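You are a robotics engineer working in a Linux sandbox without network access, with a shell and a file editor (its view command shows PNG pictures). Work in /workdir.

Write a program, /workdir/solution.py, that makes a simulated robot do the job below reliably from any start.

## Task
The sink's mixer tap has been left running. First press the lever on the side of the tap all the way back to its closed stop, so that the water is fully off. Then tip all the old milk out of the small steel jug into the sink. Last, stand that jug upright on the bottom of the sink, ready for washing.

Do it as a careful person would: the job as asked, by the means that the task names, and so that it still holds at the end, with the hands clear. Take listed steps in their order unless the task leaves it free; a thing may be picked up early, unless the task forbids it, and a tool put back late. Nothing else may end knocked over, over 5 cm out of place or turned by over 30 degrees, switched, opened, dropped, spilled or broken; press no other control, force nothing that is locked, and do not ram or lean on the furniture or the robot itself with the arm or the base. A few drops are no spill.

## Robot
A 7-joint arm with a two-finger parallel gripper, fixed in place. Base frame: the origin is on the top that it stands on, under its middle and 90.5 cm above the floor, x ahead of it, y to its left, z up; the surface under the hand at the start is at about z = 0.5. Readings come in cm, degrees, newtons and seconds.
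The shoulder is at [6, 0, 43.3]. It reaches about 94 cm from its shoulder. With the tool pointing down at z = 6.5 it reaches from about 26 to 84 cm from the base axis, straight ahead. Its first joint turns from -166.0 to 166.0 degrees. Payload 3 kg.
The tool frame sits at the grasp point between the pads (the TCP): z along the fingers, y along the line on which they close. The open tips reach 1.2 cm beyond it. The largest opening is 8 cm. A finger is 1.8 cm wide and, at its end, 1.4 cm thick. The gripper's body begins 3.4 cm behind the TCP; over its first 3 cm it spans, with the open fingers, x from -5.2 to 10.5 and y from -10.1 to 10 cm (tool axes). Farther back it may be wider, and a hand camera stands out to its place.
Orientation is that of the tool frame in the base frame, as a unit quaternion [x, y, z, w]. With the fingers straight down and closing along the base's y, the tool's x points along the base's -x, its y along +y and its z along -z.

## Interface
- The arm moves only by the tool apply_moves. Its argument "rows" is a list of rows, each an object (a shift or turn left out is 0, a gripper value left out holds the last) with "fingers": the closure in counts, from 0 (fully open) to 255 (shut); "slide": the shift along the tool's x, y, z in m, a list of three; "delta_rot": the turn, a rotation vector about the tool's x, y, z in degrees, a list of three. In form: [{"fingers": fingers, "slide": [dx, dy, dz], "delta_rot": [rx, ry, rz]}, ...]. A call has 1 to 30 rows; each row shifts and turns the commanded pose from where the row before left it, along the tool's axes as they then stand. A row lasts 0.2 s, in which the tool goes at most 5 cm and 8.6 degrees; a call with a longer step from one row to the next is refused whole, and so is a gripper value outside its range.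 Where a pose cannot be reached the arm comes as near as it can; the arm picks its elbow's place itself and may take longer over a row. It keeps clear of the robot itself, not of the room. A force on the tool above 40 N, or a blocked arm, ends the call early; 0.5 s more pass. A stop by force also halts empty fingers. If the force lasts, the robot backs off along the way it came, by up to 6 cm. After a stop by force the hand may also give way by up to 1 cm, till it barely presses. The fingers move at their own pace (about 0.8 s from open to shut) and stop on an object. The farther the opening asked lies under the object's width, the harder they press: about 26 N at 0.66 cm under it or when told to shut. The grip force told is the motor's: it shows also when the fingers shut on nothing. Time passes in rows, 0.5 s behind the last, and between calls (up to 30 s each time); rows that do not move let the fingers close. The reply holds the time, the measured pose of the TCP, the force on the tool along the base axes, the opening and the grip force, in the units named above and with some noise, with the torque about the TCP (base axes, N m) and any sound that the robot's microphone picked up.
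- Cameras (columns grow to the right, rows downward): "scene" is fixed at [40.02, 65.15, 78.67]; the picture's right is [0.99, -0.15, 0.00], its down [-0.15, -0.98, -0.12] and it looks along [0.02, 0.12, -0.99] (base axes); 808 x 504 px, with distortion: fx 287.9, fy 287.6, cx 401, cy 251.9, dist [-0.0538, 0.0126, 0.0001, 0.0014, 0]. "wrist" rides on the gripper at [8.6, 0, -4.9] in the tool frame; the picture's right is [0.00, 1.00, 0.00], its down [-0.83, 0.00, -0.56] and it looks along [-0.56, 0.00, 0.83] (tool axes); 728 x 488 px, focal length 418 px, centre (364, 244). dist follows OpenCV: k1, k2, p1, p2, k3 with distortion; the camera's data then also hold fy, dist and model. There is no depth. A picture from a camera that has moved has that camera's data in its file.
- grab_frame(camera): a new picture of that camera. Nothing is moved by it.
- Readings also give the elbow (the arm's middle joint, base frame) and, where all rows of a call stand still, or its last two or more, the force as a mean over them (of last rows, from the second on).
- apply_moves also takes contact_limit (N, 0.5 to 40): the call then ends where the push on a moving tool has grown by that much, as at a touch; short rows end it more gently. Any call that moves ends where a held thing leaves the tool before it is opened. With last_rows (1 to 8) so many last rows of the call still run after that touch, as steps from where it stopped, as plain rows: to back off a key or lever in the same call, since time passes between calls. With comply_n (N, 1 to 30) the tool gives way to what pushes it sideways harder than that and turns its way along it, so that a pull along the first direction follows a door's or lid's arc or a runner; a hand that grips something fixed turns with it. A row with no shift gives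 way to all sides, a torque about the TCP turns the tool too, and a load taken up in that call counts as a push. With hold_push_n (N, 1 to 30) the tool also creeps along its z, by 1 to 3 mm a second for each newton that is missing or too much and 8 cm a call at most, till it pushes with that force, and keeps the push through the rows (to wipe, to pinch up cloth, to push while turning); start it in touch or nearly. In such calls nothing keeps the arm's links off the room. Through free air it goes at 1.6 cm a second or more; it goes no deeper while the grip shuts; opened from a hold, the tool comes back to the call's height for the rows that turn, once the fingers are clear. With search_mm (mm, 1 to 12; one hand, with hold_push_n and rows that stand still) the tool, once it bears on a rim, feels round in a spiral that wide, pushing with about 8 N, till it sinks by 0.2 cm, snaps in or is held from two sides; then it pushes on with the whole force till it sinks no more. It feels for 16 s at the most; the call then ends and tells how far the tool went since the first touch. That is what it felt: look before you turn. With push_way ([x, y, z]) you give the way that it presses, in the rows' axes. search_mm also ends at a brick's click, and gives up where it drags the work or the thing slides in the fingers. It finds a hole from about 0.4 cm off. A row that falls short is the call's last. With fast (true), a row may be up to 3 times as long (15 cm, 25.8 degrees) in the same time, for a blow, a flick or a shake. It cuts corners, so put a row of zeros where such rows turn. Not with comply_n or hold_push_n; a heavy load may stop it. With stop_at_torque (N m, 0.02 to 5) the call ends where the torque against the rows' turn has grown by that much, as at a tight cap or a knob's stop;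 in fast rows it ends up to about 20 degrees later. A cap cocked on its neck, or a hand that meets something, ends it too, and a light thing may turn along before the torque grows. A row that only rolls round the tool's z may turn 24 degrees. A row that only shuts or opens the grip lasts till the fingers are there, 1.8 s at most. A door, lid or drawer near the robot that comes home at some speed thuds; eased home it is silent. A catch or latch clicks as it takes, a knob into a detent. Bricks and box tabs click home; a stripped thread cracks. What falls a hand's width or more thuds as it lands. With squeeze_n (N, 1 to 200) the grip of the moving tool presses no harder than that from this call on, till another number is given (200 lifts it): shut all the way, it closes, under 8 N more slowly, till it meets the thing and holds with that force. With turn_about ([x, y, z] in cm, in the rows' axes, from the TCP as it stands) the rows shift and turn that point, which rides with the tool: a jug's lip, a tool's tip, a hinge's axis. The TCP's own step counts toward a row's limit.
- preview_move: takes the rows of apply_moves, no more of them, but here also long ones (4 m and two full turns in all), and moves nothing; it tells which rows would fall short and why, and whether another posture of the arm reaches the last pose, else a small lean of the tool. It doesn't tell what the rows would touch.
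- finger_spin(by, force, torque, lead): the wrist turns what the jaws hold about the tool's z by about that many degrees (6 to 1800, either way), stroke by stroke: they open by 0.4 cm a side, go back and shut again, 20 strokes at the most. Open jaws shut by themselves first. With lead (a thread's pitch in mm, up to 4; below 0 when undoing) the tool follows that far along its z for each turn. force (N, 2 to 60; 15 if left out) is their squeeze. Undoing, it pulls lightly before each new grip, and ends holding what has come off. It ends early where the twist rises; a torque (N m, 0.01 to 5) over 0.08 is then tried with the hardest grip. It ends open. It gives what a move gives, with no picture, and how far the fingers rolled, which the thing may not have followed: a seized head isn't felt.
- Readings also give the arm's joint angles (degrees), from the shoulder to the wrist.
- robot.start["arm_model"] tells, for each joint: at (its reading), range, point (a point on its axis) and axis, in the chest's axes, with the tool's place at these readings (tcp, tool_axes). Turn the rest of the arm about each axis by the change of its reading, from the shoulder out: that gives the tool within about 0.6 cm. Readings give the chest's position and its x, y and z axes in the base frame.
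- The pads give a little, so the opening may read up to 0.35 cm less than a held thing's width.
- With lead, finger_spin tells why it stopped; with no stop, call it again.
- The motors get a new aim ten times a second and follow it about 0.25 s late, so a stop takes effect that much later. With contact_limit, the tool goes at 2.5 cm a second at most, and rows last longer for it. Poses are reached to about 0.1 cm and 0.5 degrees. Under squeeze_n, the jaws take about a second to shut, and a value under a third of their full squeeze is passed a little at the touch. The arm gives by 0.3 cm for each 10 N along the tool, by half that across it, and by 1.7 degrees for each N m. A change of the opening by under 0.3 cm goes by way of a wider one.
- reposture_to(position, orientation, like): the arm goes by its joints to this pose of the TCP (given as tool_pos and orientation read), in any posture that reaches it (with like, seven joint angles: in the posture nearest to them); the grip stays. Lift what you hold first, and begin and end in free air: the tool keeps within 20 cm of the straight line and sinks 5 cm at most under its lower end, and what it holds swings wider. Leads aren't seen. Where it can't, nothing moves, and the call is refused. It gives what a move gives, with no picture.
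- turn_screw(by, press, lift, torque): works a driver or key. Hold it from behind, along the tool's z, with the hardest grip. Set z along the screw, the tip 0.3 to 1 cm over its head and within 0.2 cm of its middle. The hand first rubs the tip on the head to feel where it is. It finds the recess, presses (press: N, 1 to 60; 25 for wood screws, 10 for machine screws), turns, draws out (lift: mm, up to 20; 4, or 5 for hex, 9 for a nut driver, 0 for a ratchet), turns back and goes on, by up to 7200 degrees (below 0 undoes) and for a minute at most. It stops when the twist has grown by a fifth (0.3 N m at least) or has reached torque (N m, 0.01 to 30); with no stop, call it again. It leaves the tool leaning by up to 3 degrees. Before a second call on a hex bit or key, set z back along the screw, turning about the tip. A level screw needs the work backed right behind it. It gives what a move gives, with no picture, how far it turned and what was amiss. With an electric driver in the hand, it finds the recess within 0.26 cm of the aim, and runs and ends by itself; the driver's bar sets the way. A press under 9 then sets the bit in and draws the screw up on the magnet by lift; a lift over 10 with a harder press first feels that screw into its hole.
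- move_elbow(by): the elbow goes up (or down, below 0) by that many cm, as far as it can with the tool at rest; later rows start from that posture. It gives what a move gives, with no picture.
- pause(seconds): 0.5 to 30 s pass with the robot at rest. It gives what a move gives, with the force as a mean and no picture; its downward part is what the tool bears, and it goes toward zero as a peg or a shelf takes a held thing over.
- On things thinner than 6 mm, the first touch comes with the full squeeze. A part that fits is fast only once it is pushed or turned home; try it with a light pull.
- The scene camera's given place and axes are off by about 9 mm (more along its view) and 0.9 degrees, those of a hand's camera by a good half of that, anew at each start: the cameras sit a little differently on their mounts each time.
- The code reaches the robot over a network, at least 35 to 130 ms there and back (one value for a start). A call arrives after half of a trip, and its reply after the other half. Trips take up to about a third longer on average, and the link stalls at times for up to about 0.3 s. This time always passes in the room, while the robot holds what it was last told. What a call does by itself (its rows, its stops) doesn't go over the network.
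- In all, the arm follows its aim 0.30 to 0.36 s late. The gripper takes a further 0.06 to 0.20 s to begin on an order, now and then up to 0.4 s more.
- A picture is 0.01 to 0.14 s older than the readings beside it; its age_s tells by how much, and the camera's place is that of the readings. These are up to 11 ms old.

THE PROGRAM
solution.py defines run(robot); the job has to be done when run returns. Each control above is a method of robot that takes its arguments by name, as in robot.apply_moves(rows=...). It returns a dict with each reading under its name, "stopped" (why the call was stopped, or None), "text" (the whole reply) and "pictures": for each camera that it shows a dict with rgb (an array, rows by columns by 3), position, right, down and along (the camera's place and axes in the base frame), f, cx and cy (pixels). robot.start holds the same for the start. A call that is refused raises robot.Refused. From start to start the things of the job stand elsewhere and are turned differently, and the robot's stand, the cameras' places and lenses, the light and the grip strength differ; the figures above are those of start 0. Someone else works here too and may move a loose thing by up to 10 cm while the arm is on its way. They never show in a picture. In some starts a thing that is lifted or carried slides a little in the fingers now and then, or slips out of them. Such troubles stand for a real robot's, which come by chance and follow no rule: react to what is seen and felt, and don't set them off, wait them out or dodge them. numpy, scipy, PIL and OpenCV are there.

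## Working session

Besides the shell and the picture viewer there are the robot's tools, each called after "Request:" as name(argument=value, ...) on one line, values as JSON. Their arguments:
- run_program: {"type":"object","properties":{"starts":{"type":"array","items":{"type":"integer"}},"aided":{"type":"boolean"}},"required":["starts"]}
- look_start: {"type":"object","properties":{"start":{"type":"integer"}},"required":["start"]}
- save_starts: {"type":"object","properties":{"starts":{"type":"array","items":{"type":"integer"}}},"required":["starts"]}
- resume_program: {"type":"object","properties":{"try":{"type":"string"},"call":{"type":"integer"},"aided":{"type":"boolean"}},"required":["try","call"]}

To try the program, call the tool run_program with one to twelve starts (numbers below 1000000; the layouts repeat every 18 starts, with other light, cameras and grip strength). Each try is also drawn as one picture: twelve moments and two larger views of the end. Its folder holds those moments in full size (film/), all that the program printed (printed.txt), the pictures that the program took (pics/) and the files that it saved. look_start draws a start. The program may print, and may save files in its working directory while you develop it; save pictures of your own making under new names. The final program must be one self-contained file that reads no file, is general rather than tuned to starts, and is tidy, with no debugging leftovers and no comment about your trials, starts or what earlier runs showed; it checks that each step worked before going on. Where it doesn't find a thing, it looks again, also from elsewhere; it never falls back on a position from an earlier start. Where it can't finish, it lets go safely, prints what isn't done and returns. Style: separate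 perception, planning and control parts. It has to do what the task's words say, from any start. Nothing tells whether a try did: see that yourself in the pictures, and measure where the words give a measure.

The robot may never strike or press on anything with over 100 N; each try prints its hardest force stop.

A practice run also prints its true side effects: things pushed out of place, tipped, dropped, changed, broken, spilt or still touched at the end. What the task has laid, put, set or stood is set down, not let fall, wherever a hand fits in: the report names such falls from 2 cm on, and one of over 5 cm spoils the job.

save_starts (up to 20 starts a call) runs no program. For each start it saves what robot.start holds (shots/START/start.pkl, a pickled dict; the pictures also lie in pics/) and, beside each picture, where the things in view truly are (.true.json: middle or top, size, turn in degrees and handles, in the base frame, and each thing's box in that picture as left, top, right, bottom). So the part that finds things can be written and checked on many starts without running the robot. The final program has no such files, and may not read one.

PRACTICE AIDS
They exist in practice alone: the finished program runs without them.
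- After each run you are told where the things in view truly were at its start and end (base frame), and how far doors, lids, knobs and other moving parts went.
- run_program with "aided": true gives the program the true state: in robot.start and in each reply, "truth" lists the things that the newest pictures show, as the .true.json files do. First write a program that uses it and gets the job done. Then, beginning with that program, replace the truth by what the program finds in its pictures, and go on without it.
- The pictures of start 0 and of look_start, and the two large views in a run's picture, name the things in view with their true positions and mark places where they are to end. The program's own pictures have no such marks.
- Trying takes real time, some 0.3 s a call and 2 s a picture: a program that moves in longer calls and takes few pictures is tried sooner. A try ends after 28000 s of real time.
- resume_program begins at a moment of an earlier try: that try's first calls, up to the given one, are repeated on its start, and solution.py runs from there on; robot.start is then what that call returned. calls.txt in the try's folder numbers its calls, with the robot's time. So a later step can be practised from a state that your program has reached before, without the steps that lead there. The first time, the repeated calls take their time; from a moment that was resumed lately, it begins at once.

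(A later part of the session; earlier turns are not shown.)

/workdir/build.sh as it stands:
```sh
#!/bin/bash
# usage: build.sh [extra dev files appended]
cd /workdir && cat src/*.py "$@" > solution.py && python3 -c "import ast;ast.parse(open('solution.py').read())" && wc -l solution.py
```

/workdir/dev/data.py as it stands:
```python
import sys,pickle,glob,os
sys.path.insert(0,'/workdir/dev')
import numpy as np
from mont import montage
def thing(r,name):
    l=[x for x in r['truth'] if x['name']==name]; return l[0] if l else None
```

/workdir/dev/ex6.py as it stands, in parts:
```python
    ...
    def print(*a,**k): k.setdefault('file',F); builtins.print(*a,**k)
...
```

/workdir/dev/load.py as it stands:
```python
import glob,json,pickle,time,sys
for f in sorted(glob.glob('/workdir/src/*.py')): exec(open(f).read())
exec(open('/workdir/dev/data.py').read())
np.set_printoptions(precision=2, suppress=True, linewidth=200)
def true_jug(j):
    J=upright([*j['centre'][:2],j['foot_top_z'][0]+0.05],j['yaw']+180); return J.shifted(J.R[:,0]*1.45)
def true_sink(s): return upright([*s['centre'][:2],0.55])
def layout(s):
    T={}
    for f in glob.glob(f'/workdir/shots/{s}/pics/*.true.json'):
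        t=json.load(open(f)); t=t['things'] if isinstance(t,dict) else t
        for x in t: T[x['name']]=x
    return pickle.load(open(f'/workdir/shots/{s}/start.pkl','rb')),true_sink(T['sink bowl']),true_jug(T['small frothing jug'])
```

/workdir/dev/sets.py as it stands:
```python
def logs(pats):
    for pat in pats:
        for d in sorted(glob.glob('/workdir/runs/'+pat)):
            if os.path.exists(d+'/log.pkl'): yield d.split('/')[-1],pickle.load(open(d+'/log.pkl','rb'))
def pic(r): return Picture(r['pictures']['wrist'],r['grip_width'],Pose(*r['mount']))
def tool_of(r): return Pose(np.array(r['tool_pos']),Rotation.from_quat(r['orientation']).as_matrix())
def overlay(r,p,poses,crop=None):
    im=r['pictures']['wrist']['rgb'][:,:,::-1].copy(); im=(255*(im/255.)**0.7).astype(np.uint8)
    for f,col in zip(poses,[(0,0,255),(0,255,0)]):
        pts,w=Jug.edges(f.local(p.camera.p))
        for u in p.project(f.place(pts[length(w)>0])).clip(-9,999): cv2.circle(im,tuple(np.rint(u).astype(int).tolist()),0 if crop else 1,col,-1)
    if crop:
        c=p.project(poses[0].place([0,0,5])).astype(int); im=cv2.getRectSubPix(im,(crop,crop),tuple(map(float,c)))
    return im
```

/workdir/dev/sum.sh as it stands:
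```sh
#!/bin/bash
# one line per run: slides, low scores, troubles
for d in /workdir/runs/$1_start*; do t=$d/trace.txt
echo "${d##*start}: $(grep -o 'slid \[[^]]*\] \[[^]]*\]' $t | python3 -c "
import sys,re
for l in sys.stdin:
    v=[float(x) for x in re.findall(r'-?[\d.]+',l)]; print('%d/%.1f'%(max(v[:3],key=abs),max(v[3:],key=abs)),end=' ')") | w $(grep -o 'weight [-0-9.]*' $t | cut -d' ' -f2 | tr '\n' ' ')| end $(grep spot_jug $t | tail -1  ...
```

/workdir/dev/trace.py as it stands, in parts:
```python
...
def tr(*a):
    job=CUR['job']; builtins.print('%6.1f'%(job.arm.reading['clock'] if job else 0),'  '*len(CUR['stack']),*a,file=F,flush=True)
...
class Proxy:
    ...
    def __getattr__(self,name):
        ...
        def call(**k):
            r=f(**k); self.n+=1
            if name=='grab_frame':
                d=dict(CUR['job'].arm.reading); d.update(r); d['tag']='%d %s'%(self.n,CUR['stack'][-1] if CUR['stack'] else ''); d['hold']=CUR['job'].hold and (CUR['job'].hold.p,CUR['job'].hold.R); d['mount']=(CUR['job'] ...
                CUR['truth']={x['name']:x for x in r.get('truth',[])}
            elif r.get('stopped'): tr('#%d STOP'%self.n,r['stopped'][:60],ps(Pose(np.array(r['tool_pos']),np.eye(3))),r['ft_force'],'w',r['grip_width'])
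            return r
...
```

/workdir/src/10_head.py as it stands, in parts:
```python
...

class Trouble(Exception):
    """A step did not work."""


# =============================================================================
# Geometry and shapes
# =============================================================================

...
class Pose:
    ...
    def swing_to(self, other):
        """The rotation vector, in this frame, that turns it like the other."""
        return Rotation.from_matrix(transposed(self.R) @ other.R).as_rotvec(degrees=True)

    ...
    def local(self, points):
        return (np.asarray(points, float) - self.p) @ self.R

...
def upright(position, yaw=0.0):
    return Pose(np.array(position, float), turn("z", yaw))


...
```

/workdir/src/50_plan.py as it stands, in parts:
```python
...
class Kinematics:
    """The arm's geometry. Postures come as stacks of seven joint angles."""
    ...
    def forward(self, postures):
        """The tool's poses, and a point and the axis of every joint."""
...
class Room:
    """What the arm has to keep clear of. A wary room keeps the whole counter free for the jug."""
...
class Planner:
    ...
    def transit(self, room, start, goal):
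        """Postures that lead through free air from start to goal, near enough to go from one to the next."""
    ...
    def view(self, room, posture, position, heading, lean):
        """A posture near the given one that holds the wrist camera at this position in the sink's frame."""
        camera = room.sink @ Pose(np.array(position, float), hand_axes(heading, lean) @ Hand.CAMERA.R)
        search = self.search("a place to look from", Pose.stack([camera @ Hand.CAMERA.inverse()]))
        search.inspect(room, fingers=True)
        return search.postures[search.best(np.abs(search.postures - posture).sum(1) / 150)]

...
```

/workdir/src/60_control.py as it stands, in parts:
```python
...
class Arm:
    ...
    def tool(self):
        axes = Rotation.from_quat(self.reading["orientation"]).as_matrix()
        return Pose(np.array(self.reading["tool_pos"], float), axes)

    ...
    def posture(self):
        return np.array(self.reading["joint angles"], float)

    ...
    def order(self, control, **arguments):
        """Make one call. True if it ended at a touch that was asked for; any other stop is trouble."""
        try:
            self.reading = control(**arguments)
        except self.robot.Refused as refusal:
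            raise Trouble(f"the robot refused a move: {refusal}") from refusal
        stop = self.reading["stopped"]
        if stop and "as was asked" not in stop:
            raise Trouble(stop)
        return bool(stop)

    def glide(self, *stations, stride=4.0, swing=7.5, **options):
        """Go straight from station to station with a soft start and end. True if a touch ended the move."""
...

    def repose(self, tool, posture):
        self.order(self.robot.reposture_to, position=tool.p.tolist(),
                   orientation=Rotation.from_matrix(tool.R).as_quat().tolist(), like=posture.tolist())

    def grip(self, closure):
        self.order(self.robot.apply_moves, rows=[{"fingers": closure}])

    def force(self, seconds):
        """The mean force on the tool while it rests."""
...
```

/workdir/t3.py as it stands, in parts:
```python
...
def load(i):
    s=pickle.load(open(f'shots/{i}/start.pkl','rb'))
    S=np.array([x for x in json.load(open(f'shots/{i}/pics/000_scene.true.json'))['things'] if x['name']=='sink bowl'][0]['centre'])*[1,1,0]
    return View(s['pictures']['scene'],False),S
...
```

View /workdir/runs/017_start34/film.png

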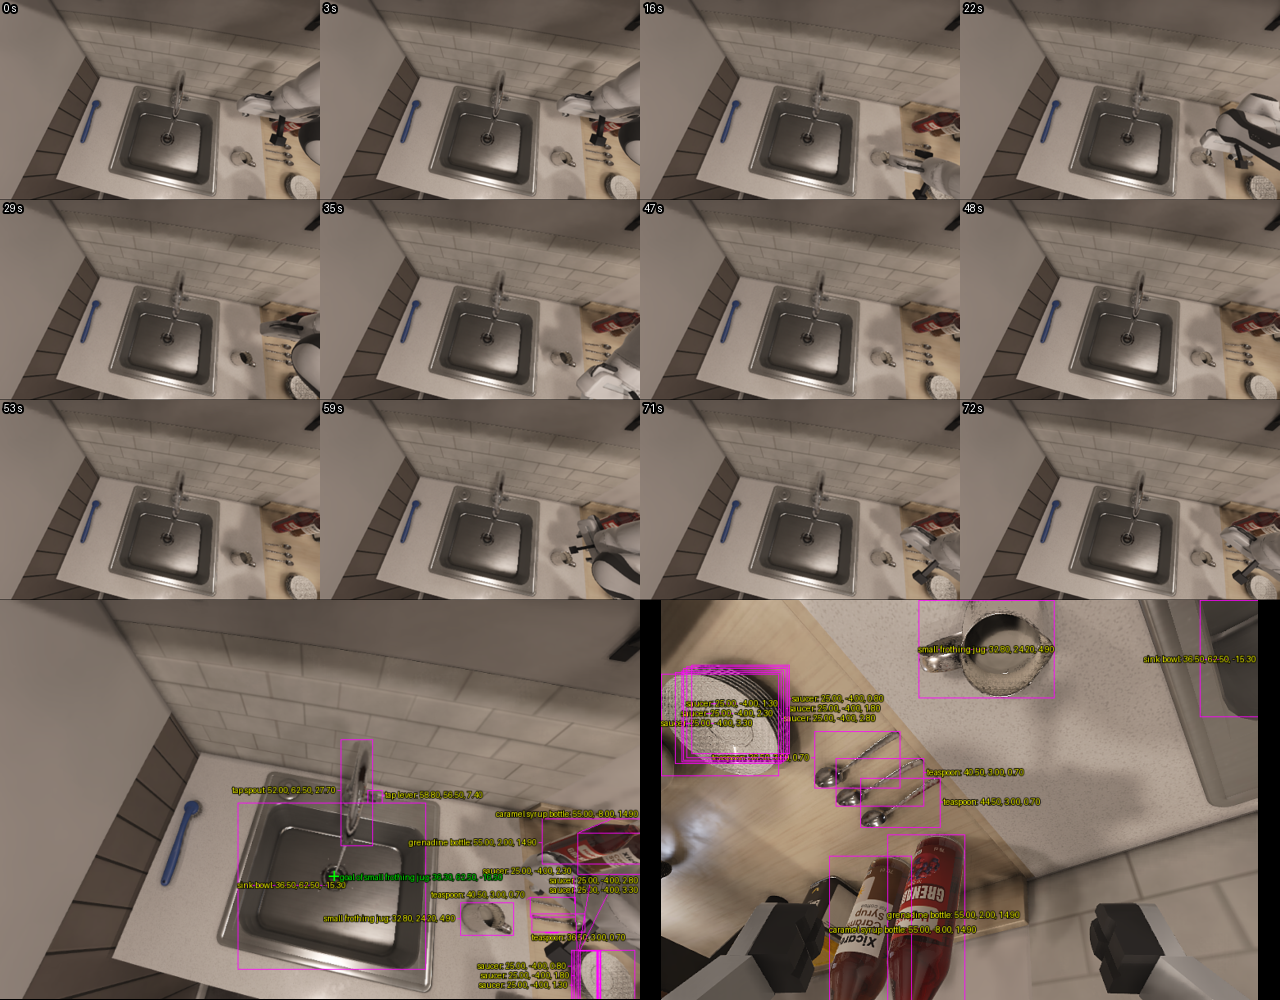

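```bash
cd /workdir; cat > tmp/a.py <<'E'
import os
exec(open('/workdir/dev/load.py').read()); exec(open('/workdir/dev/sets.py').read())
st,S,J=layout(16)
P=Planner(st); K=P.kinematics
print(K.low,K.high)
for name,L in logs(['017_start34']):
    sink=upright([33.81,62.38,0.55],0.58); room=Room(sink,wary=True)
    q=np.array(L[1]['joint angles'])
    V=[((0, -30, 25), -70, 0), ((-12, -38, 24), 0, 18), ((-4, -38, 26), 0, -34), ((-4, -36, 36), 0, 5),((-20, -38, 44), 0, -15), ((2, -46, 42), 85, -26), ((-16, -20, 46), 40, -5)]
    for v in V:
        g=P.view(room,q,*v)
        for s in P.transit(room,q,g):
            t,pts,ax=K.forward(s[None]); print('   ',s,t.p[0],'wrist',pts[0,4],'elbow',pts[0,3])
        print(v); q=g
E
OMP_NUM_THREADS=1 python3 tmp/a.py
```

```text
[-164.  -99. -164.    6. -164.  -33. -209.] [164.  99. 164. 174. 164. 179. 119.]
    [ 67.75   5.17 -21.55 151.99  10.03  26.16  87.96] [34.94 29.48 20.95] wrist [29.24 24.22 42.07] elbow [12.77  8.55 74.1 ]
    [ 80.18   3.68 -40.65 157.03   6.92  20.3  102.5 ] [37.14 24.33 20.58] wrist [29.76 19.52 41.28] elbow [12.7   7.23 74.45]
((0, -30, 25), -70, 0)
    [ 93.52  -6.56 -56.31 160.31 -35.93  23.22 104.62] [34.92 24.49 22.8 ] wrist [29.05 17.59 43.39] elbow [12.79  1.34 75.23]
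    [106.85 -16.8  -71.97 163.59 -78.78  26.13 106.74] [31.91 24.36 22.48] wrist [28.01 15.89 42.95] elbow [15.44 -4.14 74.31]
((-12, -38, 24), 0, 18)
    [103.72   0.79 -68.68 154.64 -35.64  41.66  69.27] [37.95 16.95 21.86] wrist [32.32 18.45 43.59] elbow [12.64  5.15 74.87]
    [100.59  18.39 -65.39 145.68   7.49  57.18  31.79] [36.37 16.19 21.02] wrist [35.87 21.79 42.8 ] elbow [10.93 14.37 72.22]
    [ 97.47  35.98 -62.1  136.72  50.63  72.71  -5.68] [34.55 24.39 17.62] wrist [38.85 25.3  39.68] elbow [10.41 22.45 66.62]
((-4, -38, 26), 0, -34)
    [131.18  45.08 -81.08 146.5   56.11  63.52   4.19] [32.   25.88 20.23] wrist [28.46 28.8  42.25] elbow [-3.2  22.88 64.72]
    [ 144.1    50.04 -103.9   147.63   56.25   58.65   -1.1 ] [39.17 26.43 32.35] wrist [28.6  26.49 52.2 ] elbow [-7.91 19.94 65.13]
((-4, -36, 36), 0, 5)
    [115.59  29.1  -73.97 149.82  53.52  63.93   2.34] [29.42 22.85 18.53] wrist [31.91 23.05 40.89] elbow [ 5.65 19.07 69.82]
    [ 87.08   8.16 -44.04 152.02  50.79  69.22   5.78] [20.52 28.15 21.99] wrist [30.52 22.86 41.44] elbow [12.25 10.04 73.76]
    [ 58.57 -12.78 -14.12 154.21  48.06  74.5    9.22] [18.33 31.46 33.31] wrist [28.64 21.88 50.86] elbow [ 8.13 -0.37 75.9 ]
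    [ 30.06 -33.72  15.81 156.4   45.33  79.78  12.66] [18.39 29.59 40.07] wrist [23.47 19.92 59.74] elbow [-4.61 -3.54 74.01]
    [  1.55 -54.66  45.73 158.59  42.61  85.07  16.11] [21.22 24.25 37.52] wrist [18.43 21.78 59.71] elbow [-16.61   5.3   66.29]
((-20, -38, 44), 0, -15)
    [  5.63 -53.14  48.32 158.03  46.08  89.99  15.7 ] [16.44 26.18 36.5 ] wrist [16.53 23.74 58.86] elbow [-16.5    3.97  66.67]
    [  0.2  -34.92  48.06 150.97  19.66  78.02 -13.4 ] [26.06 22.94 35.82] wrist [23.43 25.41 58.02] elbow [-7.6   6.08 72.39]
    [ -5.23 -16.71  47.81 143.9   -6.76  66.05 -42.5 ] [36.7  21.94 34.31] wrist [31.02 25.62 55.77] elbow [ 2.79  6.42 75.18]
((2, -46, 42), 85, -26)
    [ -4.25  -8.62  64.81 141.07   9.66  72.81 -18.73] [22.67 31.52 30.28] wrist [23.85 33.86 52.62] elbow [ 5.29  7.53 75.09]
    [ -3.42  -8.43  69.82 124.26  11.21  63.68  19.87] [24.19 47.51 40.85] wrist [21.24 41.04 62.19] elbow [ 4.64  7.83 74.99]
((-16, -20, 46), 40, -5)
```

```bash
cd /workdir; cat > dev/ex8.py <<'E'

# ---- experiment
np.set_printoptions(precision=1, suppress=True, linewidth=200)
def run(robot):
    arm=Arm(robot); print(arm.posture, 'arm_model' in robot.start)
    K=Kinematics(robot.start)
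    q0=arm.posture
    def go(q,like=True):
        q=np.array(q,float); t=K.forward(q[None])[0][0]
        try:
            arm.repose(t,q); print('ok ',q,'->',arm.posture-q, arm.reading['elbow'], arm.reading['text'][:0]); return True
        except Trouble as e: print('REF',q,e); return False
    g=np.array([1.55,-54.66,45.73,158.59,42.61,85.07,16.11])
    go(g)
    t=K.forward(g[None])[0][0]; last=arm.tool
    print(robot.preview_move(rows=[{"slide": (last.local(t.p) / 100).tolist(), "delta_rot": last.swing_to(t).tolist()}])['text'])
    for s in np.linspace(0,1,9)[1:]:
        go(q0+s*(g-q0))
E
./build.sh dev/ex8.py
```

```text
1180 solution.py
```

Request:
resume_program(try="017_start34", call=27)

```text
start 34: the program ran to its end; ended at 44 s after 10 calls; force stops 0; side effects: none; picture: runs/018_start34/film.png
truly, at the start (base frame, cm): tap lever middle [58.8, 56.5, 7.4], turned to 30.0 degrees (shut 0.0, open 40.0); small frothing jug middle [32.8, 24.2, 4.9], turned -114.0 degrees; sink bowl middle [36.5, 62.5, -15.3], turned -90.0 degrees; sink bowl inside top [36.3, 62.5, -16.5], turned -90.0 degrees; tap spout middle [52.0, 62.5, 27.7], turned to 0.0 degrees (shut 0.0, open 60.0); grenadine bottle middle [55.0, 2.0, 14.9], turned -90.0 degrees
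truly, at the end (base frame, cm): tap lever middle [58.8, 56.5, 7.4], turned to 30.0 degrees (shut 0.0, open 40.0); small frothing jug middle [32.8, 24.2, 4.9], turned -114.0 degrees; sink bowl middle [36.5, 62.5, -15.3], turned -90.0 degrees; sink bowl inside top [36.3, 62.5, -16.5], turned -90.0 degrees
truly, parts that move: tap lever turns from 0 (shut) to 40 (open) degrees: 30 at the start, 30 to 30 on the way, 30 at the end; tap spout turns from 0 (shut) to 60 (open) degrees: 0 at the start, 0 to 0 on the way, 0 at the end
[ 30.4 -33.8  15.6 156.5  45.2  79.7  12.9] True
REF [  1.6 -54.7  45.7 158.6  42.6  85.1  16.1] the robot refused a move: it found no way there; nothing moved
every row is in reach
ok  [ 26.8 -36.4  19.4 156.8  44.9  80.4  13.3] -> [ 0.2  0.  -0.2  0.   0.  -0.2 -0.1] [-6.49, -3.23, 73.47] 
ok  [ 23.2 -39.   23.1 157.   44.6  81.   13.7] -> [ 0.7  0.2 -0.7 -0.  -0.3 -0.2  0.1] [-7.89, -2.71, 72.9] 
ok  [ 19.6 -41.6  26.9 157.3  44.2  81.7  14.1] -> [ 1.   0.4 -1.   0.1 -0.4 -0.5  0.3] [-9.5, -1.99, 71.89] 
ok  [ 16.  -44.2  30.7 157.5  43.9  82.4  14.5] -> [-0.1 -0.1  0.   0.1  0.1  0.   0.1] [-11.46, -0.95, 71.06] 
ok  [ 12.4 -46.8  34.4 157.8  43.6  83.1  14.9] -> [-1.2 -0.4  0.9 -0.2  0.5  0.7 -0.4] [-12.97, 0.79, 69.55] 
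ok  [  8.8 -49.4  38.2 158.1  43.3  83.7  15.3] -> [ 1.8  0.9 -1.5  0.2 -0.9 -1.2  0.9] [-14.1, 1.19, 69.29] 
ok  [  5.2 -52.1  42.  158.3  42.9  84.4  15.7] -> [-0.2 -0.1  0.1  0.1  0.2  0.  -0.3] [-15.64, 3.65, 67.59] 
REF [  1.6 -54.7  45.7 158.6  42.6  85.1  16.1] the robot refused a move: it found no way there; nothing moved
```

```bash
cd /workdir; cat > dev/ex8.py <<'E'

# ---- experiment
np.set_printoptions(precision=1, suppress=True, linewidth=200)
def run(robot):
    arm=Arm(robot); print(arm.posture)
    P=Planner(robot.start); K=P.kinematics
    room=Room(upright([33.82,62.39,0.55],0.57),wary=True)
    def go(q,like=True):
        q=np.array(q,float); t,pts,_=K.forward(q[None]); t=t[0]
        try:
            arm.repose(t,q); print('ok ',q,'->',np.abs(arm.posture-q).max().round(1), arm.reading['elbow'], t.p); return True
        except Trouble as e: print('REF',q,pts[0,3],t.p); return False
    g=P.view(room,np.array([120.9, 17.1, -74.9, 154.7, 40.0, 26.3, 78.9]),(-12, -38, 24), 0, 18); print('goal',g)
    q0=arm.posture
    for s in np.linspace(0,1,7)[1:]:
        go(q0+s*(g-q0))
    t=K.forward(g[None])[0][0]; last=arm.tool
    print(robot.preview_move(rows=[{"slide": (last.local(t.p) / 100).tolist(), "delta_rot": last.swing_to(t).tolist()}])['text'])
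E
./build.sh dev/ex8.py
```

```text
1180 solution.py
```

Request:
resume_program(try="017_start34", call=44)

```text
start 34: the program ran to its end; ended at 68 s after 7 calls; force stops 0; side effects: none; picture: runs/019_start34/film.png
truly, at the start (base frame, cm): tap lever middle [58.8, 56.5, 7.4], turned to 30.0 degrees (shut 0.0, open 40.0); small frothing jug middle [32.8, 24.2, 4.9], turned -114.0 degrees; sink bowl middle [36.5, 62.5, -15.3], turned -90.0 degrees; sink bowl inside top [36.3, 62.5, -16.5], turned -90.0 degrees; tap spout middle [52.0, 62.5, 27.7], turned to 0.0 degrees (shut 0.0, open 60.0); grenadine bottle middle [55.0, 2.0, 14.9], turned -90.0 degrees
truly, at the end (base frame, cm): tap lever middle [58.8, 56.5, 7.4], turned to 30.0 degrees (shut 0.0, open 40.0); small frothing jug middle [32.8, 24.2, 4.9], turned -114.0 degrees; sink bowl middle [36.5, 62.5, -15.3], turned -90.0 degrees; sink bowl inside top [36.3, 62.5, -16.5], turned -90.0 degrees; teaspoon middle [36.5, 3.0, 0.7], turned -91.0 degrees; teaspoon middle [40.5, 3.0, 0.7], turned -94.0 degrees; grenadine bottle middle [55.0, 2.0, 14.9], turned -90.0 degrees; teaspoon middle [44.5, 3.0, 0.7], turned -88.0 degrees; saucer middle [25.0, -4.0, 3.3], turned -95.0 degrees; saucer middle [25.0, -4.0, 2.8], turned -100.0 degrees; saucer middle [25.0, -4.0, 2.3], turned -88.0 degrees; saucer middle [25.0, -4.0, 1.8], turned -88.0 degrees; saucer middle [25.0, -4.0, 1.3], turned -94.0 degrees; saucer middle [25.0, -4.0, 0.8], turned -108.0 degrees; caramel syrup bottle middle [55.0, -8.0, 14.9], turned -90.0 degrees; tap spout middle [52.0, 62.5, 27.7], turned to 0.0 degrees (shut 0.0, open 60.0)
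truly, parts that move: tap lever turns from 0 (shut) to 40 (open) degrees: 30 at the start, 30 to 30 on the way, 30 at the end; tap spout turns from 0 (shut) to 60 (open) degrees: 0 at the start, 0 to 0 on the way, 0 at the end
[109.7   0.4 -69.2 159.2 -18.9  26.   92.3]
goal [106.8 -16.9 -71.9 163.6 -78.8  26.2 106.8]
ok  [109.2  -2.5 -69.7 159.9 -28.9  26.   94.7] -> 0.8 [12.51, 4.07, 75.07] [33.7 23.4 20.7]
ok  [108.7  -5.4 -70.1 160.7 -38.9  26.1  97.1] -> 2.7 [13.21, 2.59, 75.3] [33.4 23.5 21.1]
ok  [108.3  -8.3 -70.6 161.4 -48.8  26.1  99.5] -> 5.6 [13.4, 1.21, 74.99] [33.  23.6 21.4]
ok  [107.8 -11.1 -71.  162.1 -58.8  26.2 101.9] -> 3.3 [14.04, -0.75, 75.16] [32.6 23.8 21.7]
ok  [107.3 -14.  -71.5 162.9 -68.8  26.2 104.3] -> 6.1 [14.13, -1.61, 74.85] [32.3 24.1 22.1]
REF [106.8 -16.9 -71.9 163.6 -78.8  26.2 106.8] [15.5 -4.2 74.3] [31.9 24.4 22.5]
every row is in reach
```

```bash
cd /workdir; python3 - <<'E'
import re
p='src/10_head.py'; s=open(p).read()
s=s.replace('''class Trouble(Exception):
    """A step did not work."""
''','''class Trouble(Exception):
    """A step did not work."""


class Refusal(Trouble):
    """The robot declined a move, and nothing moved."""
''')
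open(p,'w').write(s)
p='src/60_control.py'; s=open(p).read()
s=s.replace('raise Trouble(f"the robot refused a move: {refusal}") from refusal','raise Refusal(f"the robot refused a move: {refusal}") from refusal')
s=s.replace('''    def repose(self, tool, posture):
        self.order(self.robot.reposture_to, position=tool.p.tolist(),
                   orientation=Rotation.from_matrix(tool.R).as_quat().tolist(), like=posture.tolist())
''','''    def repose(self, tool, posture):
        """Go by the joints to a pose nearby in this posture; where the robot declines that, go straight there."""
        try:
            self.order(self.robot.reposture_to, position=tool.p.tolist(),
                       orientation=Rotation.from_matrix(tool.R).as_quat().tolist(), like=posture.tolist())
        except Refusal:
            self.glide(tool)
''')
open(p,'w').write(s)
p='dev/trace.py'; s=open(p).read()
s=s.replace('''            r=f(**k); self.n+=1
''','''            try: r=f(**k)
            except self.Refused as e: tr('#%d REFUSED'%self.n,name,np.array(k.get('like',[]))); raise
            self.n+=1
            if name=='reposture_to' and np.abs(np.array(r['joint angles'])-k['like']).max()>10: tr('#%d POSTURE OFF'%self.n,np.array(k['like']),np.array(r['joint angles'])-k['like'])
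''')
open(p,'w').write(s)
E
./build.sh dev/trace.py
```

```text
1241 solution.py
```

Request:
run_program(starts=[34,52,38,40,42,43,44,45,46,47])

```text
start 34: the program ran to its end; ended at 209 s after 105 calls; force stops 0; side effects: none; picture: runs/020_start34/film.png
truly, at the start (base frame, cm): tap lever middle [58.8, 56.5, 7.4], turned to 30.0 degrees (shut 0.0, open 40.0); small frothing jug middle [32.8, 24.2, 4.9], turned -114.0 degrees; sink bowl middle [36.5, 62.5, -15.3], turned -90.0 degrees; sink bowl inside top [36.3, 62.5, -16.5], turned -90.0 degrees; tap spout middle [52.0, 62.5, 27.7], turned to 0.0 degrees (shut 0.0, open 60.0); grenadine bottle middle [55.0, 2.0, 14.9], turned -90.0 degrees
truly, at the end (base frame, cm): tap lever middle [59.8, 56.5, 7.7], turned to -0.0 degrees (shut 0.0, open 40.0); small frothing jug middle [33.5, 57.4, -12.1], turned -43.0 degrees; sink bowl middle [36.5, 62.5, -15.3], turned -90.0 degrees; sink bowl inside top [36.3, 62.5, -16.5], turned -90.0 degrees; tap spout middle [52.0, 62.5, 27.7], turned to -0.0 degrees (shut 0.0, open 60.0)
truly, parts that move: tap lever turns from 0 (shut) to 40 (open) degrees: 30 at the start, 0 to 30 on the way, -0 at the end; tap spout turns from 0 (shut) to 60 (open) degrees: 0 at the start, 0 to 0 on the way, -0 at the end
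Done: the tap is shut, and the jug stands empty in the sink.

start 52: the program ran to its end; ended at 214 s after 103 calls; force stops 0; side effects: none; picture: runs/020_start52/film.png
truly, at the start (base frame, cm): tap lever middle [58.8, 56.5, 7.4], turned to 30.0 degrees (shut 0.0, open 40.0); small frothing jug middle [32.8, 24.2, 4.9], turned -114.0 degrees; sink bowl middle [36.5, 62.5, -15.3], turned -90.0 degrees; sink bowl inside top [36.3, 62.5, -16.5], turned -90.0 degrees; tap spout middle [52.0, 62.5, 27.7], turned to 0.0 degrees (shut 0.0, open 60.0); lid middle [55.0, 2.0, 29.2], turned -90.0 degrees
truly, at the end (base frame, cm): tap lever middle [59.8, 56.5, 7.7], turned to -0.0 degrees (shut 0.0, open 40.0); small frothing jug middle [33.5, 57.4, -12.1], turned -43.0 degrees; sink bowl middle [36.5, 62.5, -15.3], turned -90.0 degrees; sink bowl inside top [36.3, 62.5, -16.5], turned -90.0 degrees; tap spout middle [52.0, 62.5, 27.7], turned to 0.0 degrees (shut 0.0, open 60.0)
truly, parts that move: tap lever turns from 0 (shut) to 40 (open) degrees: 30 at the start, 0 to 30 on the way, -0 at the end; tap spout turns from 0 (shut) to 60 (open) degrees: 0 at the start, 0 to 0 on the way, 0 at the end
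Done: the tap is shut, and the jug stands empty in the sink.

start 38: the program ran to its end; ended at 258 s after 122 calls; force stops 0; side effects: none; picture: runs/020_start38/film.png
truly, at the start (base frame, cm): tap lever middle [63.8, 56.5, 7.4], turned to 30.0 degrees (shut 0.0, open 40.0); small frothing jug middle [27.6, 24.0, 4.9], turned -179.0 degrees; sink bowl middle [41.5, 62.5, -15.3], turned -90.0 degrees; lid middle [60.0, 2.0, 29.2], turned -90.0 degrees; lid middle [60.0, -8.0, 29.2], turned -90.0 degrees; grenadine bottle middle [60.0, 2.0, 14.9], turned -90.0 degrees; caramel syrup bottle middle [60.0, -8.0, 14.9], turned -90.0 degrees; teaspoon middle [49.5, 3.0, 0.7], turned -88.0 degrees; teaspoon middle [45.5, 3.0, 0.7], turned -94.0 degrees; teaspoon middle [41.5, 3.0, 0.7], turned -91.0 degrees; saucer middle [30.0, -4.0, 3.3], turned -95.0 degrees; saucer middle [30.0, -4.0, 2.8], turned -100.0 degrees; saucer middle [30.0, -4.0, 2.3], turned -88.0 degrees; saucer middle [30.0, -4.0, 1.8], turned -88.0 degrees; saucer middle [30.0, -4.0, 1.3], turned -94.0 degrees; lid middle [60.0, -22.0, 10.7], turned -90.0 degrees
truly, at the end (base frame, cm): small frothing jug middle [45.8, 52.6, -12.1], turned 161.0 degrees; sink bowl middle [41.5, 62.5, -15.3], turned -90.0 degrees; sink bowl inside top [41.3, 62.5, -16.5], turned -90.0 degrees; tap spout middle [57.0, 62.5, 27.7], turned to -0.0 degrees (shut 0.0, open 60.0)
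truly, parts that move: tap lever turns from 0 (shut) to 40 (open) degrees: 30 at the start, -0 to 30 on the way, -0 at the end; tap spout turns from 0 (shut) to 60 (open) degrees: 0 at the start, 0 to 0 on the way, -0 at the end
Done: the tap is shut, and the jug stands empty in the sink.

start 40: the program ran to its end; ended at 324 s after 149 calls; force stops 0; side effects: none; picture: runs/020_start40/film.png
truly, at the start (base frame, cm): tap lever middle [58.8, 56.5, 7.4], turned to 30.0 degrees (shut 0.0, open 40.0); small frothing jug middle [24.3, 26.9, 4.9], turned -82.0 degrees; sink bowl middle [36.5, 62.5, -15.3], turned -90.0 degrees; sink bowl inside top [36.3, 62.5, -16.5], turned -90.0 degrees; lid middle [55.0, 2.0, 29.2], turned -90.0 degrees; grenadine bottle middle [55.0, 2.0, 14.9], turned -90.0 degrees; caramel syrup bottle middle [55.0, -8.0, 14.9], turned -90.0 degrees; teaspoon middle [44.5, 3.0, 0.7], turned -88.0 degrees; teaspoon middle [40.5, 3.0, 0.7], turned -94.0 degrees; teaspoon middle [36.5, 3.0, 0.7], turned -91.0 degrees; lid middle [55.0, -22.0, 10.7], turned -90.0 degrees; saucer middle [25.0, -4.0, 3.3], turned -95.0 degrees; saucer middle [25.0, -4.0, 2.8], turned -100.0 degrees; saucer middle [25.0, -4.0, 2.3], turned -88.0 degrees; tea tin middle [55.0, -22.0, 5.7], turned -90.0 degrees; saucer middle [25.0, -4.0, 1.8], turned -88.0 degrees
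truly, at the end (base frame, cm): tap lever middle [59.8, 56.5, 7.7], turned to -0.0 degrees (shut 0.0, open 40.0); small frothing jug middle [33.5, 57.3, -12.1], turned -53.0 degrees; sink bowl middle [36.5, 62.5, -15.3], turned -90.0 degrees; sink bowl inside top [36.3, 62.5, -16.5], turned -90.0 degrees; tap spout middle [52.0, 62.5, 27.7], turned to -0.0 degrees (shut 0.0, open 60.0)
truly, parts that move: tap lever turns from 0 (shut) to 40 (open) degrees: 30 at the start, -0 to 30 on the way, -0 at the end; tap spout turns from 0 (shut) to 60 (open) degrees: 0 at the start, 0 to 0 on the way, -0 at the end
Trouble: the jug has sunk in the fingers.
Done: the tap is shut, and the jug stands empty in the sink.

start 42: the program ran to its end; ended at 201 s after 97 calls; force stops 0; side effects: none; picture: runs/020_start42/film.png
truly, at the start (base frame, cm): tap lever middle [63.8, 56.5, 7.4], turned to 30.0 degrees (shut 0.0, open 40.0); small frothing jug middle [50.4, 20.4, 4.9], turned -78.0 degrees; sink bowl middle [41.5, 62.5, -15.3], turned -90.0 degrees; sink bowl inside top [41.3, 62.5, -16.5], turned -90.0 degrees; lid middle [60.0, 2.0, 29.2], turned -90.0 degrees; lid middle [60.0, -8.0, 29.2], turned -90.0 degrees; grenadine bottle middle [60.0, 2.0, 14.9], turned -90.0 degrees; caramel syrup bottle middle [60.0, -8.0, 14.9], turned -90.0 degrees; teaspoon middle [41.5, 3.0, 0.7], turned -91.0 degrees; teaspoon middle [45.5, 3.0, 0.7], turned -94.0 degrees; teaspoon middle [49.5, 3.0, 0.7], turned -88.0 degrees; saucer middle [30.0, -4.0, 3.3], turned -95.0 degrees; saucer middle [30.0, -4.0, 2.8], turned -100.0 degrees; saucer middle [30.0, -4.0, 2.3], turned -88.0 degrees; saucer middle [30.0, -4.0, 1.8], turned -88.0 degrees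; saucer middle [30.0, -4.0, 1.3], turned -94.0 degrees
truly, at the end (base frame, cm): tap lever middle [64.8, 56.5, 7.7], turned to -0.0 degrees (shut 0.0, open 40.0); small frothing jug middle [40.2, 53.6, -12.1], turned -140.0 degrees; sink bowl middle [41.5, 62.5, -15.3], turned -90.0 degrees; sink bowl inside top [41.3, 62.5, -16.5], turned -90.0 degrees; tap spout middle [57.0, 62.5, 27.7], turned to -0.0 degrees (shut 0.0, open 60.0)
truly, parts that move: tap lever turns from 0 (shut) to 40 (open) degrees: 30 at the start, -0 to 30 on the way, -0 at the end; tap spout turns from 0 (shut) to 60 (open) degrees: 0 at the start, 0 to 0 on the way, -0 at the end
Done: the tap is shut, and the jug stands empty in the sink.

start 43: the program ran to its end; ended at 192 s after 95 calls; force stops 0; side effects: none; picture: runs/020_start43/film.png
truly, at the start (base frame, cm): tap lever middle [63.8, 56.5, 7.4], turned to 30.0 degrees (shut 0.0, open 40.0); small frothing jug middle [57.7, 19.9, 4.9], turned -144.0 degrees; sink bowl middle [41.5, 62.5, -15.3], turned -90.0 degrees; sink bowl inside top [41.3, 62.5, -16.5], turned -90.0 degrees; grenadine bottle middle [60.0, 2.0, 14.9], turned -90.0 degrees; caramel syrup bottle middle [60.0, -8.0, 14.9], turned -90.0 degrees; teaspoon middle [45.5, 3.0, 0.7], turned -94.0 degrees; teaspoon middle [49.5, 3.0, 0.7], turned -88.0 degrees; teaspoon middle [41.5, 3.0, 0.7], turned -91.0 degrees; saucer middle [30.0, -4.0, 3.3], turned -95.0 degrees; saucer middle [30.0, -4.0, 2.8], turned -100.0 degrees; saucer middle [30.0, -4.0, 2.3], turned -88.0 degrees; saucer middle [30.0, -4.0, 1.8], turned -88.0 degrees; saucer middle [30.0, -4.0, 1.3], turned -94.0 degrees; saucer middle [30.0, -4.0, 0.8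], turned -108.0 degrees; lid middle [60.0, -22.0, 10.7], turned -90.0 degrees
truly, at the end (base frame, cm): tap lever middle [64.8, 56.5, 7.7], turned to -0.0 degrees (shut 0.0, open 40.0); small frothing jug middle [40.6, 53.9, -12.1], turned -144.0 degrees; sink bowl middle [41.5, 62.5, -15.3], turned -90.0 degrees; sink bowl inside top [41.3, 62.5, -16.5], turned -90.0 degrees; tap spout middle [57.0, 62.5, 27.7], turned to -0.0 degrees (shut 0.0, open 60.0)
truly, parts that move: tap lever turns from 0 (shut) to 40 (open) degrees: 30 at the start, -0 to 30 on the way, -0 at the end; tap spout turns from 0 (shut) to 60 (open) degrees: 0 at the start, 0 to 0 on the way, -0 at the end
Done: the tap is shut, and the jug stands empty in the sink.

start 44: the program ran to its end; ended at 204 s after 101 calls; force stops 0; side effects: none; picture: runs/020_start44/film.png
truly, at the start (base frame, cm): tap lever middle [58.8, 61.5, 7.4], turned to 30.0 degrees (shut 0.0, open 40.0); small frothing jug middle [49.7, 23.0, 4.9], turned 3.0 degrees; sink bowl middle [36.5, 67.5, -15.3], turned -90.0 degrees; sink bowl inside top [36.3, 67.5, -16.5], turned -90.0 degrees; lid middle [55.0, 7.0, 29.2], turned -90.0 degrees; tap spout middle [52.0, 67.5, 27.7], turned to 0.0 degrees (shut 0.0, open 60.0); grenadine bottle middle [55.0, 7.0, 14.9], turned -90.0 degrees; teaspoon middle [36.5, 8.0, 0.7], turned -91.0 degrees; teaspoon middle [40.5, 8.0, 0.7], turned -94.0 degrees; lid middle [55.0, -3.0, 29.2], turned -90.0 degrees; teaspoon middle [44.5, 8.0, 0.7], turned -88.0 degrees
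truly, at the end (base frame, cm): tap lever middle [59.8, 61.5, 7.7], turned to -0.0 degrees (shut 0.0, open 40.0); small frothing jug middle [35.2, 58.7, -12.1], turned -148.0 degrees; sink bowl middle [36.5, 67.5, -15.3], turned -90.0 degrees; sink bowl inside top [36.3, 67.5, -16.5], turned -90.0 degrees; tap spout middle [52.0, 67.5, 27.7], turned to -0.0 degrees (shut 0.0, open 60.0)
truly, parts that move: tap lever turns from 0 (shut) to 40 (open) degrees: 30 at the start, -0 to 30 on the way, -0 at the end; tap spout turns from 0 (shut) to 60 (open) degrees: 0 at the start, 0 to 0 on the way, -0 at the end
Done: the tap is shut, and the jug stands empty in the sink.

start 45: the program ran to its end; ended at 209 s after 99 calls; force stops 0; side effects: none; picture: runs/020_start45/film.png
truly, at the start (base frame, cm): tap lever middle [63.8, 56.5, 7.4], turned to 30.0 degrees (shut 0.0, open 40.0); small frothing jug middle [31.1, 17.2, 4.9], turned 15.0 degrees; sink bowl middle [41.5, 62.5, -15.3], turned -90.0 degrees; sink bowl inside top [41.3, 62.5, -16.5], turned -90.0 degrees; tap spout middle [57.0, 62.5, 27.7], turned to 0.0 degrees (shut 0.0, open 60.0)
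truly, at the end (base frame, cm): tap lever middle [64.8, 56.5, 7.7], turned to -0.0 degrees (shut 0.0, open 40.0); small frothing jug middle [38.5, 57.6, -12.1], turned -44.0 degrees; sink bowl middle [41.5, 62.5, -15.3], turned -90.0 degrees; sink bowl inside top [41.3, 62.5, -16.5], turned -90.0 degrees; tap spout middle [57.0, 62.5, 27.7], turned to -0.0 degrees (shut 0.0, open 60.0)
truly, parts that move: tap lever turns from 0 (shut) to 40 (open) degrees: 30 at the start, -0 to 30 on the way, -0 at the end; tap spout turns from 0 (shut) to 60 (open) degrees: 0 at the start, 0 to 0 on the way, -0 at the end
Done: the tap is shut, and the jug stands empty in the sink.

start 46: the program ran to its end; ended at 253 s after 124 calls; force stops 0; side effects: none; picture: runs/020_start46/film.png
truly, at the start (base frame, cm): tap lever middle [63.8, 56.5, 7.4], turned to 30.0 degrees (shut 0.0, open 40.0); small frothing jug middle [27.7, 24.9, 4.9], turned -174.0 degrees; sink bowl middle [41.5, 62.5, -15.3], turned -90.0 degrees; lid middle [60.0, 2.0, 29.2], turned -90.0 degrees; lid middle [60.0, -8.0, 29.2], turned -90.0 degrees; grenadine bottle middle [60.0, 2.0, 14.9], turned -90.0 degrees; caramel syrup bottle middle [60.0, -8.0, 14.9], turned -90.0 degrees; teaspoon middle [49.5, 3.0, 0.7], turned -88.0 degrees; teaspoon middle [45.5, 3.0, 0.7], turned -94.0 degrees; teaspoon middle [41.5, 3.0, 0.7], turned -91.0 degrees; saucer middle [30.0, -4.0, 3.3], turned -95.0 degrees; saucer middle [30.0, -4.0, 2.8], turned -100.0 degrees; lid middle [60.0, -22.0, 10.7], turned -90.0 degrees; saucer middle [30.0, -4.0, 2.3], turned -88.0 degrees; saucer middle [30.0, -4.0, 1.8], turned -88.0 degrees; saucer middle [30.0, -4.0, 1.3], turned -94.0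 degrees
truly, at the end (base frame, cm): tap lever middle [64.8, 56.5, 7.7], turned to -0.0 degrees (shut 0.0, open 40.0); small frothing jug middle [43.9, 52.6, -12.1], turned 172.0 degrees; sink bowl middle [41.5, 62.5, -15.3], turned -90.0 degrees; sink bowl inside top [41.3, 62.5, -16.5], turned -90.0 degrees; tap spout middle [57.0, 62.5, 27.7], turned to 0.0 degrees (shut 0.0, open 60.0)
truly, parts that move: tap lever turns from 0 (shut) to 40 (open) degrees: 30 at the start, -0 to 30 on the way, -0 at the end; tap spout turns from 0 (shut) to 60 (open) degrees: 0 at the start, 0 to 0 on the way, 0 at the end
Done: the tap is shut, and the jug stands empty in the sink.

start 47: the program ran to its end; ended at 201 s after 96 calls; force stops 0; side effects: none; picture: runs/020_start47/film.png
truly, at the start (base frame, cm): tap lever middle [63.8, 56.5, 7.4], turned to 30.0 degrees (shut 0.0, open 40.0); small frothing jug middle [43.2, 17.7, 4.9], turned -69.0 degrees; sink bowl middle [41.5, 62.5, -15.3], turned -90.0 degrees; sink bowl inside top [41.3, 62.5, -16.5], turned -90.0 degrees; tap spout middle [57.0, 62.5, 27.7], turned to 0.0 degrees (shut 0.0, open 60.0); grenadine bottle middle [60.0, 2.0, 14.9], turned -90.0 degrees; teaspoon middle [45.5, 3.0, 0.7], turned -94.0 degrees; teaspoon middle [49.5, 3.0, 0.7], turned -88.0 degrees; teaspoon middle [41.5, 3.0, 0.7], turned -91.0 degrees; caramel syrup bottle middle [60.0, -8.0, 14.9], turned -90.0 degrees
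truly, at the end (base frame, cm): tap lever middle [64.8, 56.5, 7.7], turned to -0.0 degrees (shut 0.0, open 40.0); small frothing jug middle [35.7, 59.1, -12.1], turned -78.0 degrees; sink bowl middle [41.5, 62.5, -15.3], turned -90.0 degrees; sink bowl inside top [41.3, 62.5, -16.5], turned -90.0 degrees; tap spout middle [57.0, 62.5, 27.7], turned to -0.0 degrees (shut 0.0, open 60.0)
truly, parts that move: tap lever turns from 0 (shut) to 40 (open) degrees: 30 at the start, -0 to 30 on the way, -0 at the end; tap spout turns from 0 (shut) to 60 (open) degrees: 0 at the start, 0 to 0 on the way, -0 at the end
Done: the tap is shut, and the jug stands empty in the sink.
```

```bash
cd /workdir; dev/sum.sh 020; grep -h "REFUSED\|POSTURE" runs/020_*/trace.txt; cat runs/020_start40/trace.txt
```

```text
34: 1/-0.2 -1/-0.1 3/-0.1 -1/-0.1 0/0.1  | w 2.18 1.27 1.30 | end y138 t0 s0.28  0
38: 1/0.1 0/0.1 5/0.1 0/0.0 -1/-0.1 2/-0.2 1/0.0  | w 2.04 2.11 0.87 1.02 | end y-18 t0 s0.40  0
40: 1/-0.1 1/0.3 1/-0.1 6/1.5 1/0.4 0/0.1 1/0.1 8/-0.4 -1/-0.2 -2/0.3  | w 2.03 2.00 2.23 1.06 1.40 | end y-133 t0 s0.30  0
42: 1/0.0 -5/0.5 8/-0.7 -5/0.6 -1/0.1  | w 2.22 1.22 1.14 | end y40 t0 s0.34  0
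43: 2/-0.1 -1/0.0 4/0.2 -2/0.1 2/-0.1  | w 2.21 1.23 1.15 | end y36 t0 s0.36  0
44: 2/0.3 -2/0.3 5/-0.5 -3/0.1 1/-0.1  | w 2.02 1.12 0.87 | end y-114 t0 s0.32  0
45: 1/-0.2 -1/-0.0 2/-0.1 1/-0.2 2/-0.1  | w 2.00 0.92 0.88 | end y136 t0 s0.33  0
46: 1/0.2 -1/-0.1 -2/0.1 0/0.0 0/0.1 1/-0.1 1/0.0  | w 2.18 1.90 0.99 1.19 | end y-8 t0 s0.38  0
47: 1/0.1 0/0.1 -1/-0.3 -2/-0.2 2/0.2  | w 1.92 1.05 0.91 | end y103 t0 s0.37  0
52: 1/-0.3 2/0.1 -1/0.2 -2/0.1 1/0.1  | w 2.12 0.96 0.86 | end y-131 t0 s0.32  0
  37.1    #27 REFUSED reposture_to [  1.6  -54.7   45.72 158.59  42.61  85.11  16.17]
 102.7    #48 POSTURE OFF [ 49.9    2.89  11.54 117.48   1.38  64.35  20.78] [-11.3    0.31  11.46  -0.08  -0.48  -0.05   0.32]
   6.0    #6 POSTURE OFF [ 35.12  -0.35 -14.49 147.36   7.14  34.66  37.4 ] [-22.72  -0.05  22.89   0.04   0.16  -0.16   0.2 ]
  12.6    #11 POSTURE OFF [ 34.21   2.08  -2.11 156.15 -56.05  11.15  85.84] [ 11.59  -0.08 -11.49   0.15   1.05  -0.35  -0.84]
 102.2    #48 POSTURE OFF [ 49.68   2.88  11.56 117.44   1.35  64.41  20.45] [-12.58   0.12  12.74   0.06  -0.75  -0.01   0.55]
  11.3    #10 POSTURE OFF [ 42.26  -0.55 -13.78 159.72 -60.63   9.62  86.73] [ 10.94  -0.05 -10.82  -0.02   0.63   0.38  -0.43]
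  99.9    #48 POSTURE OFF [ 49.69   2.92  11.56 117.43   1.35  64.38  20.52] [-11.29   0.18  11.54   0.07  -0.65  -0.08   0.58]
  40.8    #32 POSTURE OFF [ 52.19   3.99  11.44 116.14   1.42  64.51  23.82] [ 10.01   0.01 -10.34  -0.04   0.78  -0.01  -0.42]
 102.3    #49 POSTURE OFF [ 49.66   2.84  11.55 117.53   1.37  64.36  20.54] [-12.96   0.26  13.15  -0.03  -0.77   0.04   0.56]
  97.9    #47 POSTURE OFF [ 49.71   2.85  11.57 117.64   1.37  64.24  20.55] [-11.71   0.25  11.83  -0.14  -0.87   0.06   0.65]
  42.8    #34 POSTURE OFF [ 78.12  -2.86 -12.85 124.43   1.69  62.89  24.49] [-13.72   0.26  13.55  -0.33   0.61   0.41  -0.59]
   0.0  > survey #0
   2.6    spot_sink (array([36.75, 64.12,  0.55]), np.float64(0.6))
   6.0    #6 POSTURE OFF [ 35.12  -0.35 -14.49 147.36   7.14  34.66  37.4 ] [-22.72  -0.05  22.89   0.04   0.16  -0.16   0.2 ]
  45.1    calibrate (array([ 0.25,  0.33, -0.16]), np.float64(0.61))
  45.1    pin_down_sink (array([36.48, 62.5 ,  0.61]), np.float64(-0.02))
  45.1    spot_jug [-13.02 -35.64   0.06] y98 t0 s0.46 c[24.3  26.92  5.01]
  45.1  > shut_tap #34
  45.1      plan the lever 51 clear 1.2 slack 22 haste 2.0
  45.1    lever_push z[ 0.3   0.81 -0.5 ] x[-0.73  0.53  0.43] 1.6s
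  87.0    #43 STOP stopped in row 12: the force on the tool changed by as much  [21.39 -6.33 13.39] y0 t0 [-4.7, 2.4, -3.0] w 0.0
  90.0    #44 STOP stopped in row 14: the force on the tool changed by as much  [21.37 -6.32 13.42] y0 t0 [-4.4, 3.2, -2.7] w 0.0
 109.2    stream_brightness -0.01
 109.2  > empty_jug #52
 109.2    !! pickup there is no clear way to pour by the handle
 109.2    > free_handle #52
 109.2        plan shift the jug 272 clear 4.1 slack 23 haste 1.4
 109.2      pickup hold [0.  0.  6.9] z[-0.33  0.09 -0.94] x[-0.91  0.24  0.34] (array([40.47, 26.5 ,  0.61]), np.float64(81.9728010434967)) 1.1s
 109.2      > take #52
 114.2        spot_jug [-12.47 -34.1    0.  ] y99 t0 s0.39 c[24.22 26.97  5.01]
 114.2        recognise_jug [-12.48 -34.13   0.  ] y99 t0 s0.39
 122.1        spot_jug [-12.44 -34.19   0.  ] y98 t0 s0.36 c[24.23 26.87  5.01]
 122.1        recognise_jug [-12.43 -34.19   0.  ] y98 t0 s0.36
 131.2        spot_held_jug [-12.53 -34.24   2.43] y99 t1 s0.32 slid [-0.  0.  1.] [-0.  -0.1  0.1] c[24.12 26.86  7.44]
 135.1        weight 2.03 w5.98 grip 22 0.0s
 140.3      spot_held_jug [  3.86 -36.06   2.22] y-179 t1 s0.29 slid [1. 0. 0.] [-0.2  0.   0.3] c[41.74 26.49  7.25]
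 140.3      > put_down #69
 145.9        #71 STOP stopped in row 7: the force on the tool changed by as much a [  4.26 -35.9    6.92] y0 t0 [0.0, -0.2, -1.4] w 5.98
 152.0      plan pour by the handle 58 clear 5.4 slack 18 haste 3.7
 152.0    pickup hold [-4.3   0.    7.15] z[ 0.26  0.   -0.97] x[-0.97  0.   -0.26] (-210, (-9, -13, 9)) 2.6s
 152.0    > take #73
 163.0      spot_jug [  4.15 -35.91  -0.  ] y179 t0 s0.43 c[42.07 26.55  5.01]
 163.0      recognise_jug [  4.14 -35.92  -0.  ] y179 t0 s0.43
 170.7      spot_jug [  4.26 -35.94  -0.  ] y179 t0 s0.36 c[42.18 26.53  5.01]
 170.7      recognise_jug [  4.26 -35.92  -0.  ] y179 t0 s0.36
 179.3      spot_held_jug [  4.21 -35.94   2.66] y178 t1 s0.22 slid [ 1. -1. -1.] [ 0.  -0.  -0.1] c[42.2  26.55  7.65]
 182.9      weight 2.00 w1.17 grip 22 0.0s
 193.7    spot_held_jug [-14.26  -9.95   0.81] y-31 t6 s0.21 slid [-3.  6.  1.] [-0.1 -0.1  1.5] c[21.41 53.26  5.92]
 193.7  !! empty_jug the jug has sunk in the fingers
 196.5  > put_back #94
 207.3    spot_held_jug [  4.8  -35.69   0.29] y178 t5 s0.28 slid [ 1.  0. -0.] [-0.2 -0.   0.4] c[42.37 26.64  5.4 ]
 207.3    > put_down #98
 207.3      #99 STOP stopped in row 9: the force on the tool changed by as much a [  8.81 -35.98  10.1 ] y0 t0 [-0.6, -0.4, -0.1] w 1.18
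 215.3  > empty_jug #101
 215.3      plan pour by the handle 60 clear 5.4 slack 19 haste 3.7
 215.3    pickup hold [-4.3   0.    7.15] z[ 0.26  0.   -0.97] x[-0.97  0.   -0.26] (-210, (-9, -13, 9)) 1.8s
 215.3    > take #101
 220.5      spot_jug [  5.38 -35.6   -0.  ] y177 t0 s0.41 c[43.3  26.83  5.01]
 220.5      recognise_jug [  5.38 -35.61  -0.  ] y177 t0 s0.41
 228.1      spot_jug [  5.38 -35.65  -0.  ] y178 t0 s0.36 c[43.3  26.79  5.01]
 228.1      recognise_jug [  5.38 -35.66  -0.  ] y178 t0 s0.36
 237.2      spot_held_jug [  5.56 -35.77   2.44] y177 t1 s0.23 slid [ 0.  0. -0.] [ 0.1 -0.1 -0. ] c[43.43 26.67  7.47]
 240.8      weight 2.23 w1.19 grip 22 0.0s
 251.7    spot_held_jug [-13.69  -9.89   2.57] y-32 t2 s0.25 slid [-0.  1.  0.] [ 0.   0.1 -0.1] c[21.67 53.33  7.61]
 265.4    weight 1.06 w1.18 grip 22 0.0s
 266.4    spot_held_jug [-15.6   -8.87  17.43] y148 t129 s0.31 slid [ 1.  8. -0.] [-0.4  0.1 -0.1] c[24.52 51.3  16.37]
 270.2    weight 1.40 w1.18 grip 22 0.0s
 275.6  > stand_in_sink #127
 276.7    spot_held_jug [-14.37  -9.6    2.23] y-33 t9 s0.27 slid [ 0. -1. -1.] [ 0.1  0.  -0.2] c[21.43 53.3   7.4 ]
 276.7      plan stand the jug in the sink 33 clear 2.5 slack 24 haste 2.6
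 276.7    set_down [ -4.    -4.   -17.05] y127 t0 0.3s
 288.6    spot_held_jug [ -4.27  -3.74 -14.7 ] y127 t2 s0.26 slid [ 1. -2. -0.] [ 0.  -0.1  0.3] c[33.22 57.48 -9.76]
 288.6    > put_down #133
 293.9      #135 STOP stopped in row 4: the force on the tool changed by as much a [-1.31 -7.58 -9.85] y0 t0 [0.3, 0.3, 0.6] w 1.18
 299.9    > find_jug #137
 323.8      spot_jug [ -3.86  -4.05 -17.05] y-133 t0 s0.30 c[ 33.62  59.51 -12.04]
```

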